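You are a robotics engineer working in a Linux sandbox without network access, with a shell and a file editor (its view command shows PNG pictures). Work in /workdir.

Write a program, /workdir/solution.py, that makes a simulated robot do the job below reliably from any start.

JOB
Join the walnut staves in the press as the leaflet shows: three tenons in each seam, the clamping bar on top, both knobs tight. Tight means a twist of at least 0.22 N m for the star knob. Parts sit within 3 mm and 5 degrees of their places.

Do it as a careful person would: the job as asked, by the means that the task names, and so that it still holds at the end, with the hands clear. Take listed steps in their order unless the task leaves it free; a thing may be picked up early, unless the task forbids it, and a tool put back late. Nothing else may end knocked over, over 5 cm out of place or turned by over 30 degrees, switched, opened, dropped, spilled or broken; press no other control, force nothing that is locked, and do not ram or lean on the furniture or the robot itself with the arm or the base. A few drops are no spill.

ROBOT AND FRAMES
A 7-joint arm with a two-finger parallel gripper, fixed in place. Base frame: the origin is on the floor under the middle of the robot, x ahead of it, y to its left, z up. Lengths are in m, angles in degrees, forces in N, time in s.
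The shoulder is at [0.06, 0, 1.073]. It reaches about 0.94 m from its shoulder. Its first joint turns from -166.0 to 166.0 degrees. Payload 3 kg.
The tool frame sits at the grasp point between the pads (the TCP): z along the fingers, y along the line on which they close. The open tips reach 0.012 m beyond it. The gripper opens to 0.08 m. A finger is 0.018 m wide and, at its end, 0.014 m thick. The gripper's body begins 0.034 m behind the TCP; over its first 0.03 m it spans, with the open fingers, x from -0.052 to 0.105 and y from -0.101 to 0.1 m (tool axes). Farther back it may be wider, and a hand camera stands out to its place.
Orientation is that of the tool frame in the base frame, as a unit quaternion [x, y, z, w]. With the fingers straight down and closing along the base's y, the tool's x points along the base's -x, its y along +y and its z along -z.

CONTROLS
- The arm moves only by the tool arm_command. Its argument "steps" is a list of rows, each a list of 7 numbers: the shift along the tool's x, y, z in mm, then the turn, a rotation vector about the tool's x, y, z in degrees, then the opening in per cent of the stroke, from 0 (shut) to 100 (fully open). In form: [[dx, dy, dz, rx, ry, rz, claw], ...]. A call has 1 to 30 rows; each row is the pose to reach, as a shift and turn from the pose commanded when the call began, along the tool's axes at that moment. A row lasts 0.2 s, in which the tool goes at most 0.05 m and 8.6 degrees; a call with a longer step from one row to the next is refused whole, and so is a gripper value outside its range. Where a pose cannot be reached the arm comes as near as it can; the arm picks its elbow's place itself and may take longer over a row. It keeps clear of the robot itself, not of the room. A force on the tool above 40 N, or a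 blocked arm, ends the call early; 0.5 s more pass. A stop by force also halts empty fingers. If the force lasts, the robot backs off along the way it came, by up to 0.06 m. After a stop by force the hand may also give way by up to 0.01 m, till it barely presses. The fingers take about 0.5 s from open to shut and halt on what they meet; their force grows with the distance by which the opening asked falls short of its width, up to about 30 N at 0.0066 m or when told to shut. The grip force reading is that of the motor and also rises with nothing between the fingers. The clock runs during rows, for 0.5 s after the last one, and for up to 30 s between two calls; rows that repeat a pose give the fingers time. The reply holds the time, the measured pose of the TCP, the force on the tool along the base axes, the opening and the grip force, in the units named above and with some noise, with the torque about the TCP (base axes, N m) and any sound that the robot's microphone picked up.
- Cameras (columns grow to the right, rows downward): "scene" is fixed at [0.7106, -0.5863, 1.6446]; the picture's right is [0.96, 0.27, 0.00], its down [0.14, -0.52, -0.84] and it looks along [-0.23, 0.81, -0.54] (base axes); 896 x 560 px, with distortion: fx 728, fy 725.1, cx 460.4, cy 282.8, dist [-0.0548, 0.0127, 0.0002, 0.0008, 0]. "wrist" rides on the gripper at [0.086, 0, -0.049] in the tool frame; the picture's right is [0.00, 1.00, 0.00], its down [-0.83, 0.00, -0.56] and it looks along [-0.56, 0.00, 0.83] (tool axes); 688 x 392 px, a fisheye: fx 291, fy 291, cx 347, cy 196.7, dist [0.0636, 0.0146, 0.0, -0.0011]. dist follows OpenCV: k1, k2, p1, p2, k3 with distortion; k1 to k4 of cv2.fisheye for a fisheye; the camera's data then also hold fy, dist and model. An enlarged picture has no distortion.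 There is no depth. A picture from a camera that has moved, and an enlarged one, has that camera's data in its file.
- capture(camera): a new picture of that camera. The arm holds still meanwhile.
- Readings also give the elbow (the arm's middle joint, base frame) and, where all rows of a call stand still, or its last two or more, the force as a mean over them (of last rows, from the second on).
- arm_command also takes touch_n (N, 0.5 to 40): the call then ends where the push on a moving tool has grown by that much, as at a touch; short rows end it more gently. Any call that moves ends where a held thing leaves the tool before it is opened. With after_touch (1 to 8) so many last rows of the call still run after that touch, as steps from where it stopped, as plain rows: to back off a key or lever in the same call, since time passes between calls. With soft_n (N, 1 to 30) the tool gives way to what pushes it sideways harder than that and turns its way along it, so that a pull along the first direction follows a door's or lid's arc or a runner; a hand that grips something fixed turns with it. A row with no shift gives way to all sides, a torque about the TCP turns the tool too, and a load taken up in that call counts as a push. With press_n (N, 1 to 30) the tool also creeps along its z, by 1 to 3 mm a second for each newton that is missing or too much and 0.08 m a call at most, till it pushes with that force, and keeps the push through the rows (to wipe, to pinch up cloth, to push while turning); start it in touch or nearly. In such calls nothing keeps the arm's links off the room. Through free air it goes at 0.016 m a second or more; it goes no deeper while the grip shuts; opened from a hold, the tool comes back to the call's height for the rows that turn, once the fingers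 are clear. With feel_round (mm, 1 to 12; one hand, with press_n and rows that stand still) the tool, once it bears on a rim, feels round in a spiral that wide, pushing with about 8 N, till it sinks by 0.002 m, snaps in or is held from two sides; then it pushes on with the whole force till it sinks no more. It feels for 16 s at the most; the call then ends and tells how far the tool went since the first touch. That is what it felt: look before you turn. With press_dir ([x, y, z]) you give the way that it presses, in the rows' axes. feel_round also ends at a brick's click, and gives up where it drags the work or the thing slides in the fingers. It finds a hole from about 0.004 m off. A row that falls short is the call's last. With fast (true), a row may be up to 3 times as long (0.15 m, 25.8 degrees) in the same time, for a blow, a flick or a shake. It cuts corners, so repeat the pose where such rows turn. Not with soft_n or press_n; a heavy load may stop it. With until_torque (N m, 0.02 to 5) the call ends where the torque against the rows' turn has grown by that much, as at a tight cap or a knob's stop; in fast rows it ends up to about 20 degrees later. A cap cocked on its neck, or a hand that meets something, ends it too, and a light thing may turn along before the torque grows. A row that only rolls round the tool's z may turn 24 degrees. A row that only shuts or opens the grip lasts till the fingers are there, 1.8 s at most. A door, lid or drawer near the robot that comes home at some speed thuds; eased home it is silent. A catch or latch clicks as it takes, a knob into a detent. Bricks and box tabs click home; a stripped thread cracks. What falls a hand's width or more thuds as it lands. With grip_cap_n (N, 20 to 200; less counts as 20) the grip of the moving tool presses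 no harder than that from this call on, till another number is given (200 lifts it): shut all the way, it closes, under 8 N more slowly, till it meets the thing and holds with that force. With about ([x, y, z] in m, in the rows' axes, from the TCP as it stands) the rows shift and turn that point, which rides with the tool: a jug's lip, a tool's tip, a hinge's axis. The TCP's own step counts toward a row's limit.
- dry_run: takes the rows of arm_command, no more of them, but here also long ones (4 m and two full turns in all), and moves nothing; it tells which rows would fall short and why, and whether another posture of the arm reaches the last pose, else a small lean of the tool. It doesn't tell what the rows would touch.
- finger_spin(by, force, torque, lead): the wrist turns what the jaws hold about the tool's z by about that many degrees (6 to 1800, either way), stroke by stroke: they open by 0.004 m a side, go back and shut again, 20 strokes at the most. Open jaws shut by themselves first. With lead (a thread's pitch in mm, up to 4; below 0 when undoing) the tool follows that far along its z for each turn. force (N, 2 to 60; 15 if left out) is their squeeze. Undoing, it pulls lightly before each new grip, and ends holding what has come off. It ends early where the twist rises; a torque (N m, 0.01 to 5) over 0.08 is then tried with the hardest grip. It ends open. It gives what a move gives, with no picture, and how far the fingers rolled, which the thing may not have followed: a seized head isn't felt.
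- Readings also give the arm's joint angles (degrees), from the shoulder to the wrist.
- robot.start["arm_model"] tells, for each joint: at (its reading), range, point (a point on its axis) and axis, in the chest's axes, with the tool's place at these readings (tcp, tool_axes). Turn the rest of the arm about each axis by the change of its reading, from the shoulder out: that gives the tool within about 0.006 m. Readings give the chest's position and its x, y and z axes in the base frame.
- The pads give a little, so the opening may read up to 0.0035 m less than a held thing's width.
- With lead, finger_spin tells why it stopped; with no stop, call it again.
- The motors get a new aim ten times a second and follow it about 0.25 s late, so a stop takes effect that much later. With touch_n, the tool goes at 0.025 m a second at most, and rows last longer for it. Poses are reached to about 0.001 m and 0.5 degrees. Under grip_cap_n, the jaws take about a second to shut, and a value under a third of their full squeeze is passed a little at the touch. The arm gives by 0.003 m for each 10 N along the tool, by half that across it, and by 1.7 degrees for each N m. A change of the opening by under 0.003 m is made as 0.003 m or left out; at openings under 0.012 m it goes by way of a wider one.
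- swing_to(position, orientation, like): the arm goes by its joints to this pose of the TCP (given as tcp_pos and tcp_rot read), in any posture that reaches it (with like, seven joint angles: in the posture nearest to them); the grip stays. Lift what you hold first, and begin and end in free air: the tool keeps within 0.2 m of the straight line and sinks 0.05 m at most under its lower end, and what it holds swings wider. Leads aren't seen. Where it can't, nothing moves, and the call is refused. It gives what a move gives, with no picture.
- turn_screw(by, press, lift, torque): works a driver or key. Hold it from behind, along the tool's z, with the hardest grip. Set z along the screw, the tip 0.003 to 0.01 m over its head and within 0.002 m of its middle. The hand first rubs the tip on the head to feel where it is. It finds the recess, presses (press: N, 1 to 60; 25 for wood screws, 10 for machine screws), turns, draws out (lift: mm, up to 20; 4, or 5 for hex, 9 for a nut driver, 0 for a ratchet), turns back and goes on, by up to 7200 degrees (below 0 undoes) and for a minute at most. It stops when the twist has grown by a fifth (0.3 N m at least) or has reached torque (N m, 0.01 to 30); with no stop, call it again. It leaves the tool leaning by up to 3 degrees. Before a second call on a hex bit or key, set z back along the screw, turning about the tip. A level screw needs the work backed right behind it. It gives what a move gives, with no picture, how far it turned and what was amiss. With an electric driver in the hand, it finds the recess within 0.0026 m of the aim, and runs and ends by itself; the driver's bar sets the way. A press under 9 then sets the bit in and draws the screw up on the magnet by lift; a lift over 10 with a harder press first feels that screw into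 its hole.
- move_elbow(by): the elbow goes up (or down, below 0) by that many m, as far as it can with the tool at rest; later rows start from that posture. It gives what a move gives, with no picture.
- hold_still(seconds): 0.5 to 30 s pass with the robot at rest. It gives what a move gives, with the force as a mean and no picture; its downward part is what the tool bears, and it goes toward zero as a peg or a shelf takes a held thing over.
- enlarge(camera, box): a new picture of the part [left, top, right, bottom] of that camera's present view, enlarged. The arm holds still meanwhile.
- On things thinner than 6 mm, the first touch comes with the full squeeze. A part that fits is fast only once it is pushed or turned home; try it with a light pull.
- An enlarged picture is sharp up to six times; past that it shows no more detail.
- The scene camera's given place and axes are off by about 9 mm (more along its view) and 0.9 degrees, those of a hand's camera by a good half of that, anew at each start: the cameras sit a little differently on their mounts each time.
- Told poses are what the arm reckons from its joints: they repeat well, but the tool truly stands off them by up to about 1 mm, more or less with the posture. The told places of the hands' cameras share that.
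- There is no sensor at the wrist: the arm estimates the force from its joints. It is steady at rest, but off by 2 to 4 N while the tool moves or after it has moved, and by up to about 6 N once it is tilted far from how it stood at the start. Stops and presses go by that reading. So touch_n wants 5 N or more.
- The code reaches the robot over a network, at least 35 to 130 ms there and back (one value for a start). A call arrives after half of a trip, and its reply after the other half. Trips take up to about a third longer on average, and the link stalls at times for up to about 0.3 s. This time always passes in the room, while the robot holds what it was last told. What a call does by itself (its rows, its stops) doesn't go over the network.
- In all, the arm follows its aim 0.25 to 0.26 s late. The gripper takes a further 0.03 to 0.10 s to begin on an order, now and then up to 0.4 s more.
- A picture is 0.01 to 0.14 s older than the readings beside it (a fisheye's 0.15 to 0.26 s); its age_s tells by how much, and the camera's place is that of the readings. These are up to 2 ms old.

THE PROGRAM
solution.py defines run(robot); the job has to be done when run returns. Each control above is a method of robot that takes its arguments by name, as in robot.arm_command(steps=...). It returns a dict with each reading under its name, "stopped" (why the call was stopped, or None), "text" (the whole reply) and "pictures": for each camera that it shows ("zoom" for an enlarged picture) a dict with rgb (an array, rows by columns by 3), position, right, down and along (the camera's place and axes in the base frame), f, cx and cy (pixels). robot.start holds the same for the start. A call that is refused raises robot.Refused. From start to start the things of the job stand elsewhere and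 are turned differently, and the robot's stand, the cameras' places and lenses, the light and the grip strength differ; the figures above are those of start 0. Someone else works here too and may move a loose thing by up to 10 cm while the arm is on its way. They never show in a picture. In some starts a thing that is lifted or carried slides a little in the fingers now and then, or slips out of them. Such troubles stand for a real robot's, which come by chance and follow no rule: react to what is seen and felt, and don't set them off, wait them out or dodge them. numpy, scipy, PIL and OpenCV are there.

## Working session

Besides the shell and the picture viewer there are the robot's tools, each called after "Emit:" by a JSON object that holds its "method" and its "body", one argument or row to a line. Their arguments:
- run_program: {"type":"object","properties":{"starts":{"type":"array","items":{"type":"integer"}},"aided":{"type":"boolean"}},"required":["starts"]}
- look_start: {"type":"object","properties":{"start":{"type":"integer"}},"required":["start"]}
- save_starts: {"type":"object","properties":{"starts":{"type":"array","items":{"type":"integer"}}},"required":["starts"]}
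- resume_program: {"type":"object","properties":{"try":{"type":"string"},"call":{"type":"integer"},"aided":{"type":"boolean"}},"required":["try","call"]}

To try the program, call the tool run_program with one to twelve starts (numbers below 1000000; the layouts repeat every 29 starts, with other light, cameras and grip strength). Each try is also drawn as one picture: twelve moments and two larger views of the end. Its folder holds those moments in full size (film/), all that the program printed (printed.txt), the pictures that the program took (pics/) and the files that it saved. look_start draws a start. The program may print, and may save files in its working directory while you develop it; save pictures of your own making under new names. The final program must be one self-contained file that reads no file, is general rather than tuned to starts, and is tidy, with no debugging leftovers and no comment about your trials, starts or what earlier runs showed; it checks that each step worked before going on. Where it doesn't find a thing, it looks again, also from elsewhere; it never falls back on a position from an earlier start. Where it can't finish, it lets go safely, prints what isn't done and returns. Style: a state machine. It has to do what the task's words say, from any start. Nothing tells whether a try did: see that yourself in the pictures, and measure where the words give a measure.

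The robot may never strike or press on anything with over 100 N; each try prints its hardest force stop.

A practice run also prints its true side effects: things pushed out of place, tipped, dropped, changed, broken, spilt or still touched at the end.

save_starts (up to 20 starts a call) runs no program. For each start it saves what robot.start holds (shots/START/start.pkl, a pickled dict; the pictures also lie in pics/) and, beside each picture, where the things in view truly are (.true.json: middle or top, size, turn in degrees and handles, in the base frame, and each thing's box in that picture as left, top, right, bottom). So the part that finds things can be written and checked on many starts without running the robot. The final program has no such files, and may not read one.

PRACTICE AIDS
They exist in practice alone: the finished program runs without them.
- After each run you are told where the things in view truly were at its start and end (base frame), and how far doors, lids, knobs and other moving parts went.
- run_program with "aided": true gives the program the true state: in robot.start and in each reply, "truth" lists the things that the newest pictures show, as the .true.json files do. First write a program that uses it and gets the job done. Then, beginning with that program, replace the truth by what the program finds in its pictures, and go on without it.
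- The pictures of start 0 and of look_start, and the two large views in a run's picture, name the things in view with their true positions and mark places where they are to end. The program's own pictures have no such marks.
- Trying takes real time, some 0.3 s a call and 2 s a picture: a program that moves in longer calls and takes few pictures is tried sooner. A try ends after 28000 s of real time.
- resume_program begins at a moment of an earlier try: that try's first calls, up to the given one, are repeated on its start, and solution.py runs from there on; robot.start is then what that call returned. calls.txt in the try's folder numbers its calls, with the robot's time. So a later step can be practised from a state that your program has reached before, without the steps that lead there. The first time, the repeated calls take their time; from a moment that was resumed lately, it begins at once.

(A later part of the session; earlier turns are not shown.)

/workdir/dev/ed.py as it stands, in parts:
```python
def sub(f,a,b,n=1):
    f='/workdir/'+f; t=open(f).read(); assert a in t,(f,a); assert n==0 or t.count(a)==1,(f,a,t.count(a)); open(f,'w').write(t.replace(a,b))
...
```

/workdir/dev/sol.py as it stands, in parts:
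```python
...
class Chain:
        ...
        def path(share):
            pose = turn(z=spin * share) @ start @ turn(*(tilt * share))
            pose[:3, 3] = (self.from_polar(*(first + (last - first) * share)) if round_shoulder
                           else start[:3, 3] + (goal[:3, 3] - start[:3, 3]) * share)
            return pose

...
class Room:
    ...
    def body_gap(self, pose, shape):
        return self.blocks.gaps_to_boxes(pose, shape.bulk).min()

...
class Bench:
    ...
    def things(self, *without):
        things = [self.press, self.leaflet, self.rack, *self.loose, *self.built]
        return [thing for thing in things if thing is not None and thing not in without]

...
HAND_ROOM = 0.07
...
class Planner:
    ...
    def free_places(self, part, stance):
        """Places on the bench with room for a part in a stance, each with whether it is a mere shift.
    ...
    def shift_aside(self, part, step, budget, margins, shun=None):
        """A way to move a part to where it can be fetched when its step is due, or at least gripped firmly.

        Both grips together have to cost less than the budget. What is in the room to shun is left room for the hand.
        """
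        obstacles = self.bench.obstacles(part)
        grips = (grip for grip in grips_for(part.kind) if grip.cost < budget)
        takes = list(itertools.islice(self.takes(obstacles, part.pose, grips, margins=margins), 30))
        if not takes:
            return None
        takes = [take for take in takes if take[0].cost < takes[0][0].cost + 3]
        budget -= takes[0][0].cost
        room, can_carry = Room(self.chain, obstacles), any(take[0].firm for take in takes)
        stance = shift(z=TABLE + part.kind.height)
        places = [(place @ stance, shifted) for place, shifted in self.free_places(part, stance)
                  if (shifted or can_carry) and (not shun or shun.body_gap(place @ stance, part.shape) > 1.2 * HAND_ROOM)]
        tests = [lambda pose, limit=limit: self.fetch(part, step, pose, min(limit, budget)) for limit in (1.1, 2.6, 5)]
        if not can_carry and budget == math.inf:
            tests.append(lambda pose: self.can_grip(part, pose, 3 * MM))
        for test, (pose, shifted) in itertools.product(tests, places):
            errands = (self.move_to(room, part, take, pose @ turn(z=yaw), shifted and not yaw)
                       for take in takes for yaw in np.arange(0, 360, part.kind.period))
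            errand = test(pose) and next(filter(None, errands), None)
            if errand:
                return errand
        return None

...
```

```bash
cd /workdir && cat src/80_job.py; diff -r dev/src_v10 src | head -200
```

```text
# ---------------------------------------------------------------- the job

SEAT_PUSH, DRAG_PUSH = 15.0, 6.0
ENTERED, SEATED, TRUE_ENOUGH = 4 * MM, 2.5 * MM, 1.8 * MM
SAFE_HEIGHT, MOST_SLIDE = 1.08, 12 * MM
THREAD_PITCH, KNOB_PLAY = 1.25 * MM, 1.8 * MM
SPIN_TWIST, ENOUGH_TWIST, AMPLE_TWIST = 0.3, 0.33, 0.45
MOST_MISSES, MOST_DEAD_ENDS, MOST_TROUBLES, MOST_STATES = 3, 3, 30, 700


class Job:
    """The state machine. Each state is a method that does one thing, checks it and returns the next state."""

    def __init__(self, robot):
        self.robot = robot
        self.arm = Arm(robot)
        self.eyes = Eyes(robot, self.arm)
        self.bench = self.planner = self.lookout = self.errand = self.seat_pose = None
        self.troubles = self.misses = self.dead_ends = 0
        self.tight = False

    def run(self, state):
        ways_out = {self.give_up: self.retire, self.retire: None}
        for count in itertools.count():
            spent = count > MOST_STATES or self.troubles > MOST_TROUBLES or self.dead_ends >= MOST_DEAD_ENDS
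            if spent and state not in ways_out:
                state = self.give_up
            try:
                state = state()
            except Exception as trouble:
                print(f"Trouble in state {state.__name__}: {trouble}")
                self.troubles += 1
                state = ways_out.get(state, self.recover)
            if state is None:
                return self.report()

    def go(self, goal, swivel=0.0):
        self.arm.travel(self.planner.route(self.arm, goal, swivel))

    # ------------------------------------------------------------ finding things

    def calibrate(self):
        press, view = find_press(self.arm, self.eyes)
        planner = Planner(self.arm.chain, Bench(press, self.arm.chain.shoulder))
        lookout = Lookout(self.arm, self.eyes, planner)
        lookout.calibrate(view)
        self.bench, self.planner, self.lookout = planner.bench, planner, lookout
        return self.survey

    def survey(self):
        self.lookout.survey()
        return self.choose

    def choose(self):
        self.bench.shunned.clear()
        if self.bench.knob_play() > 2 * KNOB_PLAY:
            return self.run_down
        if len(self.bench.built) == len(STEPS):
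            return self.tighten
        self.errand = self.planner.next_errand()
        if not self.errand:
            self.dead_ends += 1
            kind = STEPS[len(self.bench.built)][0]
            parts = [part for part in self.bench.loose if part.kind is kind]
            for part in parts:
                self.bench.forget(part)
            raise Trouble(f"no {kind.name} is " + ("within the hand's reach" if parts else "to be found"))
        self.dead_ends = 0
        return self.approach

    # ------------------------------------------------------------ taking a part

    def approach(self):
        part, grip = self.errand.part, self.errand.grip
        above = grip.way_up(part.pose)[-1]
        self.arm.opening = grip.opening
        plain = part.kind in PLAIN and self.errand.way == SEAT
        views = self.lookout.end_views(part, heading_of(above)) if plain else []
        self.go(above, self.errand.swivel)
        if not self.lookout.confirm(part, views):
            return self.look_again
        return self.grasp if self.planner.still_takes(self.errand) else self.choose

    def look_again(self):
        """The part is not as it was thought to be: it may lie there in some other way."""
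        part = self.errand.part
        self.bench.forget(part)
        self.troubles += 1
        return self.choose if self.lookout.look_at(part.kind, part.middle()[:3, 3]) else self.survey

    def grasp(self):
        arm, part, grip = self.arm, self.errand.part, self.errand.grip
        tool, _, over, *_ = grip.way_up(part.pose)
        self.planner.failed.append(tool)
        if (arm.feel_down(over, tool, grip.feel) if grip.feel else arm.touch(over, tool)) > 2.5 * MM:
            raise Trouble(f"something is in the way of the grip on the {part.kind.name}")
        if grip.feel:
            arm.move(raised(arm.pose, 1 * MM))
        arm.set_opening(0.0, rows=3)
        if not grip.holds(arm.width):
            arm.set_opening(grip.opening)
            self.bench.forget(part)
            raise Trouble(f"the fingers missed the {part.kind.name}")
        self.planner.failed.pop()
        self.bench.take(part, arm.pose @ inverse(grip.lean))
        self.misses = 0
        return {SLIDE: self.slide, DRAG: self.drag}.get(self.errand.way, self.lift)

    def check_grip(self):
        if not self.errand.grip.holds(self.arm.width):
            raise Trouble(f"the {self.bench.held.kind.name} has left the fingers")

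    def lift(self):
        self.arm.move(raised(self.arm.pose, 0.03), rest=2, stride=0.015)
        return self.check_load

    def check_load(self):
        self.check_grip()
        self.lookout.measure_load()
        return self.carry

    def carry(self):
        """Takes the part to its seat or its new place.

        One that is in doubt, has slid down to the fingertips or will not seat is set down, to be taken afresh.
        """
        errand, part = self.errand, self.bench.held
        slid = part.kind.is_long and (part.pose - inverse(errand.grip.hold))[2, 3] > MOST_SLIDE
        if errand.way == SEAT and (part.in_doubt or slid or self.misses >= MOST_MISSES):
            errand.way, errand.goal = CARRY, None
        self.arm.travel(self.planner.delivery(errand, self.arm))
        self.seat_pose = errand.goal
        self.check_grip()
        return self.aim if errand.way == SEAT else self.set_down

    # ------------------------------------------------------------ moving a part on the bench

    def slide(self):
        tool = self.errand.goal @ inverse(self.bench.held.pose)
        self.arm.touch(raised(self.arm.pose, SLIDE_LIFT), raised(tool, SLIDE_LIFT), tool, force=12.0)
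        self.let_go(self.bench.loose)
        return self.choose

    def drag(self):
        arm, part = self.arm, self.bench.held
        self.bench.held = None
        goal = shift(*(self.errand.goal - arm.pose @ part.pose)[:2, 3]) @ arm.pose
        arm.press(DRAG_PUSH, -UP)
        way = straight(arm.pose, at_height(goal, arm.pose[2, 3]), 0.006)
        arm.follow(way, press_n=DRAG_PUSH, press_dir=arm.own(-UP))
        arm.move(raised(arm.pose, LOOK_HEIGHT[part.kind]), stride=0.03)
        return self.survey

    def set_down(self):
        part, goal = self.bench.held, self.errand.goal
        self.lookout.measure_load()
        tool = goal @ inverse(part.pose)
        if self.arm.feel_down(raised(tool, 0.03), tool, 4 * MM) > 4 * MM and not part.in_doubt:
            self.bench.shunned.append(Body(part.shape, goal))
            raise Trouble(f"the place for the {part.kind.name} is not free")
        self.let_go(self.bench.loose)
        return self.check_stance if part.in_doubt or self.errand.way == TURN or lean_of(goal) > 5 else self.choose

    def check_stance(self):
        """A tenon, or a long part on its end, is measured for the next grip. Any other turned part is found afresh."""
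        part = self.errand.part
        on_end = part.kind.is_long and abs(part.pose[2, 0]) > 0.9
        if (part.kind is TENON or on_end) and self.lookout.measure_stance(part):
            return self.choose
        self.bench.forget(part)
        return self.survey

    def let_go(self, among):
        """Opens the fingers and draws the hand up to where it sees the part."""
        arm, part = self.arm, self.bench.held
        self.bench.put(arm.pose, among)
        arm.set_opening(arm.width + 0.014, rows=3)
        arm.move(raised(arm.pose, clear_height(part.kind, part.pose)), rest=3, stride=0.03)

    # ------------------------------------------------------------ seating a part

    def aim(self):
        """Measures the part in the hand, and its seat if the same picture shows that."""
        arm, bench, part = self.arm, self.bench, self.bench.held
        seat = bench.local(self.errand.goal)
        support, place = (bench.press, np.eye(4)) if part.kind in (BAR, KNOB) else bench.support()
        if part.kind is TENON:
            view = self.lookout.measure_load(box_points(self.errand.goal @ shift(z=-TENON_OUT), (0.05, 0.02, 0.005)))
            support = Body(support.shape, support.pose.copy())
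            refine({support: (support.pose.copy(), (1 * MM, 1 * MM, 0.5 * MM, 0.1, 0.1, 0.2))}, [view],
                   bench.in_view(bench.support()[0]))
        elif part.kind is KNOB:
            views, tool, rod_tip = [], arm.pose, box_points(self.errand.goal @ shift(z=-0.025), (0.012, 0.012, 0.015))
            for roll in (90, 0):
                arm.roll(twist_of(inverse(arm.pose) @ tool @ turn(z=roll))[5], rest=3)
                views.append(self.lookout.measure_load(rod_tip))
            support = Body(support.shape, support.pose.copy())
            refine({support: (support.pose.copy(), (2 * MM, 2 * MM, 1 * MM, 0.01, 0.01, 0.01))}, views, [part])
        else:
            self.lookout.measure_load()
            seat = shift(-np.clip(bench.local(support.pose)[0, 3], -0.5 * MM, 0.5 * MM)) @ seat
        if abs(wrap(yaw_of(bench.local(support.pose)))) > 90:
            place = place @ turn(z=180)
        self.seat_pose = support.pose @ inverse(place) @ seat
        return self.carry if part.in_doubt else self.seat

    def seat(self):
        """A plain part may have slid along the fingers unseen, so it is tried a little to either side as well."""
        arm, part = self.arm, self.bench.held
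        tool, depth = self.seat_pose @ inverse(part.pose), SEAT_DEPTH[part.kind]
        room = Room(arm.chain, self.bench.obstacles(), leeway=LEEWAY)
        if not room.admits(column_over(tool, depth), arm.width, gap=-2 * MM, swivel=arm.swivel):
            self.misses += 1
            return self.carry
        arm.move(raised(tool, depth + HOVER), rest=3)
        for along in both_ways(3, 6, 9) if part.kind in PLAIN else (0,):
            self.lower(shift(*along * MM * self.seat_pose[:3, 0]) @ tool)
            if arm.pose[2, 3] < tool[2, 3] + depth - ENTERED:
                break
        if arm.pose[2, 3] > tool[2, 3] + SEATED and part.kind not in PLAIN:
            arm.press(10.0, -UP, feel_round=3)
            self.check_grip()
        if arm.pose[2, 3] > tool[2, 3] + (2 * SEATED if part.kind is TENON else SEATED):
            raise Trouble(f"the {part.kind.name} does not go down into its seat")
        if part.kind is KNOB:
            return self.start_knob
        self.let_go(self.bench.built)
        return self.check_seat

    def lower(self, tool):
        """Lowers the held part from just above its seat and presses it home."""
        arm, kind = self.arm, self.bench.held.kind
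        above = raised(tool, SEAT_DEPTH[kind] + 0.5 * HOVER)
        if arm.pose[2, 3] < above[2, 3]:
            arm.move(at_height(arm.pose, above[2, 3]), stride=0.01)
        arm.touch(above, raised(tool, -3 * MM))
        self.check_grip()
        if arm.pose[2, 3] > tool[2, 3] + SEATED / 2:
            arm.press(6.0 if kind is KNOB else SEAT_PUSH, -UP, rows=12)
            self.check_grip()

    def check_seat(self):
        """Staves with mortises are known by what is measured here, the other parts by their seats.

        Before the panel grows higher, the bench is looked over for things that have been moved.
        """
        bench, part = self.bench, self.bench.built[-1]
        if not self.lookout.measure_built(part, self.seat_pose):
            bench.built.pop()
            bench.loose += [part] if part.sightings else []
            raise Trouble(f"the {part.kind.name} does not sit in its place")
        if part.kind not in (FIRST_STAVE, INNER_STAVE):
            part.pose = self.seat_pose
        if part.kind is LAST_STAVE:
            self.lookout.measure_ends(part)
        if part.kind in STAVES and abs(bench.local(part.pose)[0, 3]) > TRUE_ENOUGH and self.misses < MOST_MISSES:
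            return self.true_up
        return self.survey if STEPS[len(bench.built)][0] in STAVES else self.choose

    def true_up(self):
        """Takes hold of a seated stave again, and shifts it along the press to its place."""
        arm, bench, stave = self.arm, self.bench, self.bench.built[-1]
        self.misses += 1
        tool = stave.pose @ self.errand.grip.hold
        back = shift(*-bench.local(stave.pose)[0, 3] * bench.press.pose[:3, 0])
        swivel = Room(arm.chain, bench.obstacles(stave), leeway=LEEWAY).swivel_for([tool], arm.width, gap=-2 * MM)
        if swivel is not None:
            self.go(raised(tool, LOOK_HEIGHT[stave.kind]), swivel)
            if arm.touch(raised(tool, 0.04), tool) < 2.5 * MM:
                opening = arm.opening
                arm.set_opening(0.0, rows=3)
                arm.touch(back @ arm.pose, force=15.0)
                arm.set_opening(opening, rows=3)
                self.seat_pose = back @ stave.pose
            arm.move(raised(arm.pose, LOOK_HEIGHT[stave.kind]), rest=3, stride=0.03)
        return self.check_seat

    # ------------------------------------------------------------ the knobs

    def start_knob(self):
        """Turns a knob on to its thread, about the rod's axis, and tries it with a light pull."""
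        arm, hold = self.arm, inverse(self.seat_pose) @ self.arm.pose
        arm.follow(paced(lambda share: self.seat_pose @ turn(z=-120 * share) @ hold, STRIDE))
        self.check_grip()
        tool = arm.pose
        if arm.touch(raised(tool, 6 * MM), force=7.0) < 4 * MM:
            raise Trouble("the knob has not taken the thread")
        arm.move(tool)
        self.let_go(self.bench.built)
        return self.run_down

    def run_down(self):
        """Spins the newest knob down till it has little play left. One that is tight alone would tilt the bar."""
        bench, knob = self.bench, self.bench.built[-1]
        self.reach_knob(knob)
        height = self.arm.pose[2, 3]
        self.spin(360 * (bench.knob_play() - KNOB_PLAY) / THREAD_PITCH)
        knob.pose = raised(knob.pose, self.arm.pose[2, 3] - height)
        self.leave_knob()
        if not self.lookout.measure_knob(knob, bench.local(knob.pose)) or bench.knob_play() > 2 * KNOB_PLAY:
            raise Trouble("the knob does not run down")
        return self.choose

    def spin(self, angle):
        """Spins the knob by an angle, in strokes clear of the wrist's stop. Tells whether it got too tight for that."""
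        arm = self.arm
        for _ in range(4):
            if angle > 30:
                arm.set_opening(KNOB_CLEAR)
                arm.roll(60 * round((SPIN_ROLL - arm.joints[6]) / 60))
                reply = self.robot.finger_spin(by=min(angle, 1080), force=20, torque=SPIN_TWIST, lead=THREAD_PITCH / MM)
                arm.note(reply)
                angle = 0 if "twist" in str(arm.stopped) else angle - reply["fingers rolled"]
        return bool(arm.stopped)

    def leave_knob(self):
        self.arm.set_opening(KNOB_CLEAR)
        self.arm.move(raised(self.arm.pose, LOOK_HEIGHT[KNOB]), rest=3, stride=0.03)

    def check_knob(self):
        bench, knob = self.bench, self.bench.built[-1]
        if not self.lookout.measure_knob(knob, STEPS[len(bench.built) - 1][1]):
            bench.built.pop()
            raise Trouble("the knob is not on its rod")
        return self.choose

    def reach_knob(self, knob):
        """Brings the open fingers round a knob on its rod, square to two pairs of its lobes."""
        self.arm.opening = KNOB_CLEAR
        tool, swivel = self.planner.spin_grip(knob)
        self.go(raised(tool, LOOK_HEIGHT[KNOB]), swivel)
        if not self.lookout.measure_knob(knob, self.bench.local(knob.pose)):
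            if self.bench.knob_play() > 2 * KNOB_PLAY:
                self.bench.built.pop()
            raise Trouble("the knob cannot be made out on its rod")
        tool, swivel = self.planner.spin_grip(knob)
        if self.arm.touch(raised(tool, 0.03), tool) > 2.5 * MM:
            raise Trouble("something is in the way of the knob")

    def tighten(self):
        """Spins both knobs on, till their twist rises."""
        for knob in self.bench.built[:BAR_STEP:-1]:
            self.reach_knob(knob)
            rose = self.spin(3240)
            self.leave_knob()
            if not rose:
                raise Trouble("the knob does not get tight")
        return self.prove

    def prove(self):
        """Gives each knob a last slow bit of a turn, and reads the twist that this takes."""
        arm = self.arm
        for knob in self.bench.built[BAR_STEP + 1:]:
            self.reach_knob(knob)
            unloaded = np.mean([arm.twist_after(angle) for angle in (-2, -2, 2, 2)])
            arm.set_opening(0.0, rows=3)
            twists = []
            while len(twists) < 14 and not (len(twists) > 2 and np.median(twists[-3:]) > AMPLE_TWIST):
                twists.append(arm.twist_after(2.0) - unloaded)
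            self.leave_knob()
            if np.median(sorted(twists)[-5:]) < ENOUGH_TWIST:
                self.troubles += 1
                return self.tighten
        self.tight = True
        return self.retire

    # ------------------------------------------------------------ troubles and the end

    def recover(self):
        """Draws the hand out of whatever happened, and goes on with the part or looks at the bench anew."""
        arm, bench = self.arm, self.bench
        if not bench:
            return self.calibrate
        part = bench.held
        if part and self.errand.grip.holds(arm.width):
            self.misses += 1
            if arm.pose[2, 3] < SAFE_HEIGHT:
                arm.touch(raised(arm.pose, SEAT_DEPTH[part.kind] + 2 * HOVER), force=15.0)
            return self.check_load
        if part and self.errand.way == SEAT and self.is_in_seat(arm.pose @ part.pose):
            self.let_go(bench.built)
            part.pose = self.seat_pose = self.errand.goal
            return self.check_knob if part.kind is KNOB else self.check_seat
        bench.held = None
        arm.set_opening(max(arm.opening, arm.width + 0.01))
        if arm.pose[2, 3] < SAFE_HEIGHT:
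            arm.touch(raised(arm.pose, 0.05), force=15.0)
        arm.unwind()
        return self.survey

    def is_in_seat(self, pose):
        """Whether a part at a pose has come so far into its seat that it is guided by it."""
        offset = (pose - self.errand.goal)[:3, 3]
        return np.linalg.norm(offset[:2]) < 0.01 and offset[2] < SEAT_DEPTH[self.errand.part.kind]

    def give_up(self):
        """Sets down what the hand holds, on a free place if the hand can get to one."""
        if self.bench and self.bench.held:
            self.misses = MOST_MISSES
            try:
                self.carry()
            finally:
                self.arm.touch(at_height(self.arm.pose, TABLE), force=6.0)
                self.let_go(self.bench.loose)
        return self.retire if self.bench else None

    def retire(self):
        """Takes the hand clear of the work."""
        chain = self.arm.chain
        bearing = chain.polar(self.bench.press.pose[:3, 3])[0]
        self.go(upright(*chain.from_polar(bearing, 0.38, 1.17), bearing + 180) @ FINGERS_DOWN)
        return None

    def report(self):
        left = [kind.name for kind, _ in STEPS[len(self.bench.built) if self.bench else 0:]]
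        if left:
            print("Not fitted:", ", ".join(left))
        print("The panel is joined and both knobs are tight." if self.tight else "The knobs are not tight.")


def run(robot):
    job = Job(robot)
    job.run(job.calibrate)
diff -r dev/src_v10/40_arm.py src/40_arm.py
8c8
< STRIDE, TOUCH_STRIDE, CREEP_STRIDE, TURN_STRIDE = 44 * MM, 5 * MM, 1.2 * MM, 7.6
---
> STRIDE, TOUCH_STRIDE, CREEP_STRIDE, TURN_STRIDE = 44 * MM, 5 * MM, 0.6 * MM, 7.6
diff -r dev/src_v10/60_bench.py src/60_bench.py
115c115
<     taken to be where it was along it.
---
>     taken to be where it was along it. A tenon may roll on its round edges, which does not matter once it is let go.
118c118,119
<     rocking = 7.0 if part.kind is KNOB else 0.3
---
>     rolls = part.kind is TENON and abs(before[1, 0]) > 0.7
>     rocking = 7.0 if part.kind is KNOB or rolls else 0.3
135a137,138
>     if rolls:
>         part.pose = part.pose @ turn(z=wrap(math.degrees(math.atan2(part.pose[1, 1], part.pose[1, 0])), 180))
diff -r dev/src_v10/70_plan.py src/70_plan.py
11c11,12
< LAST_RESORT = 0.3
---
> TIGHT, LAST_RESORT = 0.6, 0.3
> HAND_ROOM = 0.07
64c65
<         """The next errand for a fallen part.
---
>         """The next errand for a fallen part, which cannot lie lower than the bench's top.
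69a71
>         part.pose = max(part.pose, resting(part.kind, part.pose), key=lambda pose: pose[2, 3])
71,73c73,76
<             return is_due and (self.fetch(part, due) or self.righting(part) or self.righting(part, gain=0)
<                                or self.fetch(part, due, margins=LAST_RESORT)
<                                or self.righting(part, margins=LAST_RESORT, gain=0) or self.drag_clear(part))
---
>             return is_due and (self.fetch(part, due) or self.righting(part) or self.righting(part, margins=TIGHT)
>                                or self.righting(part, gain=0) or self.fetch(part, due, margins=LAST_RESORT)
>                                or self.righting(part, margins=LAST_RESORT, gain=0) or self.drag_clear(part)
>                                or self.make_room(part))
75c78,88
<                 or self.righting(part) or self.drag_clear(part) or self.righting(part, margins=LAST_RESORT))
---
>                 or self.righting(part) or self.righting(part, margins=TIGHT) or self.drag_clear(part)
>                 or self.righting(part, margins=LAST_RESORT) or self.make_room(part))
> 
>     def make_room(self, fallen):
>         """The errand that takes the nearest standing part away from a fallen one that it hems in; or None."""
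>         around, turns = Room(self.chain, [fallen]), self.bench.turns()
>         gaps = {part: around.body_gap(part.pose, part.shape) for part in self.bench.loose
>                 if part.kind in turns and part.kind is not TENON and not part.sightings}
>         errands = (self.shift_aside(part, turns[part.kind][0], math.inf, 1.0, around)
>                    for part in sorted(gaps, key=gaps.get) if gaps[part] < HAND_ROOM)
>         return next(filter(None, errands), None)
181c194
<     def shift_aside(self, part, step, budget, margins):
---
>     def shift_aside(self, part, step, budget, margins, shun=None):
184c197
<         Both grips together have to cost less than the budget.
---
>         Both grips together have to cost less than the budget. What is in the room to shun is left room for the hand.
196c209
<                   if shifted or can_carry]
---
>                   if (shifted or can_carry) and (not shun or shun.body_gap(place @ stance, part.shape) > 1.2 * HAND_ROOM)]
diff -r dev/src_v10/75_look.py src/75_look.py
262a263,268
>     def measure_stance(self, part):
>         """Measures a part that has just been set down; tells whether it has kept its stance."""
>         part.sightings = self.close_views(part.kind, part.middle()[:3, 3])
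>         return (part.sightings and self.confirm(part, [])
>                 and (part.kind.is_long or quality_of(part, part.sightings, self.bench.in_view(part)) > SURE_FIT))
> 
diff -r dev/src_v10/80_job.py src/80_job.py
8c8
< MOST_MISSES, MOST_DEAD_ENDS, MOST_TROUBLES, MOST_STATES = 3, 3, 30, 500
---
> MOST_MISSES, MOST_DEAD_ENDS, MOST_TROUBLES, MOST_STATES = 3, 3, 30, 700
167,170c167,169
<         if part.kind is TENON or part.kind.is_long and abs(part.pose[2, 0]) > 0.9:
<             part.sightings = self.lookout.close_views(part.kind, part.middle()[:3, 3])
<             if part.sightings and self.lookout.confirm(part, []):
<                 return self.choose
---
>         on_end = part.kind.is_long and abs(part.pose[2, 0]) > 0.9
>         if (part.kind is TENON or on_end) and self.lookout.measure_stance(part):
>             return self.choose
```

```bash
cd /workdir && python3 - <<'EOF'
import sys
sys.path.insert(0,'dev')
from ed import sub
f='src/70_plan.py'
sub(f,'def shift_aside(self, part, step, budget, margins, shun=None):','def shift_aside(self, part, step, budget, margins, clear_of=None):')
sub(f,'''        Both grips together have to cost less than the budget. What is in the room to shun is left room for the hand.
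''','''        Both grips together have to cost less than the budget. The hand keeps its room round what is to be clear of it.
''')
sub(f,'''        places = [(place @ stance, shifted) for place, shifted in self.free_places(part, stance)
                  if (shifted or can_carry) and (not shun or shun.body_gap(place @ stance, part.shape) > 1.2 * HAND_ROOM)]
''','''        places = [(place @ stance, shifted) for place, shifted in self.free_places(part, stance)
                  if shifted or can_carry]
        if clear_of:
            places = [entry for entry in places if clear_of.body_gap(entry[0], part.shape) > 1.2 * HAND_ROOM]
''')
sub(f,'''        Both grips together have to cost less than the budget. The hand keeps its room round what is to be clear of it.
''','''        Both grips together have to cost less than the budget. The new place may have to lie clear of other things.
''')
EOF
./build.sh && awk 'length>120' dev/sol.py; python3 dev/unused.py; cat dev/mkres.sh; dev/mkres.sh 047_start196 154_choose 'len(job.bench.built)>job.n0 or job.troubles>=8'; cat solution.py
```

```text
once: []
attrs stored only: []
['                print(f"Trouble in state {state.__name__}: {trouble}")', '            print("Not fitted:", ", ".join(left))', '        print("The panel is joined and both knobs are tight." if self.tight else "The knobs are not tight.")']
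[]
#!/bin/bash
# mkres RUN SNAP 'stop expr' ['hook stmts']
cat > /workdir/solution.py <<P
import sys; sys.path.insert(0,'/workdir/dev')
def run(robot):
    import devrun, numpy as np, sol
    def hook(job):
        job.troubles=job.dead_ends=0; job.n0=len(job.bench.built)
        if not hasattr(job.eyes.mount,'grey'): job.eyes.mount.grey=None
        ${4:-pass}
    devrun.main(robot,snap='/workdir/runs/$1/snap/$2.pkl',stop=lambda job,name: $3,hook=hook)
P
import sys; sys.path.insert(0,'/workdir/dev')
def run(robot):
    import devrun, numpy as np, sol
    def hook(job):
        job.troubles=job.dead_ends=0; job.n0=len(job.bench.built)
        if not hasattr(job.eyes.mount,'grey'): job.eyes.mount.grey=None
        pass
    devrun.main(robot,snap='/workdir/runs/047_start196/snap/154_choose.pkl',stop=lambda job,name: len(job.bench.built)>job.n0 or job.troubles>=8,hook=hook)
```

Emit:
{"method": "resume_program", "body": {
  "try": "047_start196",
  "call": 154
}}

```text
start 196: the program ran to its end; ended at 555 s after 104 calls; force stops 0; side effects: none; picture: runs/048_start196/film.png
truly, at the start (base frame, m): outer walnut stave middle [0.72, -0.121, 0.768], turned -42.0 degrees; small loose tenon middle [0.334, -0.614, 0.772], turned -128.0 degrees; small loose tenon middle [0.373, -0.644, 0.772], turned -128.0 degrees; small loose tenon middle [0.411, -0.673, 0.772], turned -128.0 degrees; inner walnut stave middle [0.871, 0.03, 0.768], turned 132.0 degrees; small loose tenon middle [0.309, -0.648, 0.772], turned -128.0 degrees; small loose tenon middle [0.347, -0.677, 0.772], turned -128.0 degrees; small loose tenon middle [0.385, -0.706, 0.772], turned -128.0 degrees; inner walnut stave middle [0.601, -0.48, 0.768], turned 47.0 degrees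; small loose tenon middle [0.283, -0.681, 0.772], turned -128.0 degrees; small loose tenon middle [0.321, -0.71, 0.772], turned -128.0 degrees; small loose tenon middle [0.359, -0.739, 0.772], turned -128.0 degrees; outer walnut stave middle [0.815, -0.068, 0.768], turned -64.0 degrees; maple clamping bar middle [0.522, -0.265, 0.751], turned -137.0 degrees; star knob middle [0.357, -0.333, 0.751], turned 20.0 degrees; star knob middle [0.294, -0.398, 0.751], turned 164.0 degrees
truly, at the end (base frame, m): outer walnut stave middle [0.581, -0.355, 0.786], turned -135.0 degrees; small loose tenon middle [0.581, -0.355, 0.813], turned 45.0 degrees; small loose tenon middle [0.373, -0.644, 0.772], turned -128.0 degrees; small loose tenon middle [0.411, -0.673, 0.772], turned -128.0 degrees; inner walnut stave middle [0.871, 0.03, 0.768], turned 132.0 degrees; small loose tenon middle [0.309, -0.648, 0.772], turned -128.0 degrees; small loose tenon middle [0.347, -0.677, 0.772], turned -128.0 degrees; small loose tenon middle [0.385, -0.706, 0.772], turned -128.0 degrees; inner walnut stave middle [0.601, -0.48, 0.768], turned 47.0 degrees; small loose tenon middle [0.283, -0.681, 0.772], turned -128.0 degrees; small loose tenon middle [0.321, -0.71, 0.772], turned -128.0 degrees; small loose tenon middle [0.652, -0.284, 0.813], turned 45.0 degrees; outer walnut stave middle [0.815, -0.068, 0.768], turned -64.0 degrees; maple clamping bar middle [0.336, -0.445, 0.751], turned 45.0 degrees; star knob middle [0.429, -0.262, 0.751], turned 20.0 degrees; star knob middle [0.294, -0.398, 0.751], turned 164.0 degrees
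stopped on purpose
real 160s, of that in calls 137s, 104 calls
sim time 555.1
```

```bash
cd /workdir && tail -30 runs/048_start196/printed.txt | cut -c1-200; dev/mkres.sh 047_start205 529_choose 'len(job.bench.built)>job.n0 or job.troubles>=8'
```

```text
stopped on purpose
real 160s, of that in calls 137s, 104 calls
sim time 555.1
```

Emit:
{"method": "resume_program", "body": {
  "try": "047_start205",
  "call": 529
}}

```text
start 205: the program ran to its end; ended at 1532 s after 224 calls; force stops 0; side effects: none; picture: runs/049_start205/film.png
truly, at the start (base frame, m): outer walnut stave middle [0.146, 0.58, 0.768], turned -130.0 degrees; small loose tenon middle [0.595, 0.166, 0.772], turned -41.0 degrees; small loose tenon middle [0.626, 0.202, 0.772], turned -41.0 degrees; small loose tenon middle [0.658, 0.239, 0.772], turned -41.0 degrees; inner walnut stave middle [0.033, 0.674, 0.768], turned 51.0 degrees; small loose tenon middle [0.627, 0.139, 0.772], turned -41.0 degrees; small loose tenon middle [0.658, 0.175, 0.772], turned -41.0 degrees; small loose tenon middle [0.689, 0.211, 0.772], turned -41.0 degrees; inner walnut stave middle [0.558, 0.25, 0.768], turned 43.0 degrees; small loose tenon middle [0.659, 0.111, 0.772], turned -41.0 degrees; small loose tenon middle [0.69, 0.147, 0.772], turned -41.0 degrees; small loose tenon middle [0.721, 0.184, 0.772], turned -41.0 degrees; outer walnut stave middle [0.099, 0.631, 0.768], turned 46.0 degrees; maple clamping bar middle [0.288, 0.35, 0.751], turned -48.0 degrees; star knob middle [0.17, 0.355, 0.751], turned 113.0 degrees; star knob middle [0.488, 0.079, 0.751], turned -58.0 degrees
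truly, at the end (base frame, m): outer walnut stave middle [0.356, 0.44, 0.786], turned 135.0 degrees; inner walnut stave middle [0.357, 0.439, 0.842], turned -45.0 degrees; small loose tenon middle [0.286, 0.51, 0.869], turned 135.0 degrees; small loose tenon middle [0.356, 0.439, 0.869], turned -45.0 degrees; small loose tenon middle [0.428, 0.368, 0.869], turned 135.0 degrees; inner walnut stave middle [0.631, 0.321, 0.768], turned -137.0 degrees; small loose tenon middle [0.659, 0.111, 0.772], turned -41.0 degrees; small loose tenon middle [0.69, 0.147, 0.772], turned -41.0 degrees; small loose tenon middle [0.721, 0.184, 0.772], turned -41.0 degrees; outer walnut stave middle [0.099, 0.631, 0.768], turned 46.0 degrees; maple clamping bar middle [0.269, 0.298, 0.751], turned -49.0 degrees; star knob middle [0.129, 0.318, 0.751], turned 142.0 degrees; star knob middle [0.488, 0.079, 0.751], turned -58.0 degrees; tenon holder middle [0.658, 0.175, 0.752], turned -41.0 degrees
Trouble in state carry: the arm was stopped: stopped in row 6: the held thing left the tool; the commanded pose is now the measured one
Trouble in state grasp: the fingers missed the tenon
Trouble in state check_stance: there is no free way for the hand
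stopped on purpose
real 345s, of that in calls 301s, 224 calls
sim time 1531.9
```

```bash
cd /workdir && cp dev/sol.py solution.py && cp dev/sol.py dev/solution_050.py && cp -r src dev/src_v11 && python3 -m py_compile solution.py && grep -nE "open\(|pickle|truth|import " solution.py
```

```text
7:import collections
8:import functools
9:import itertools
10:import math
12:import cv2
13:import numpy as np
14:from scipy.optimize import least_squares
15:from scipy.spatial.transform import Rotation
```

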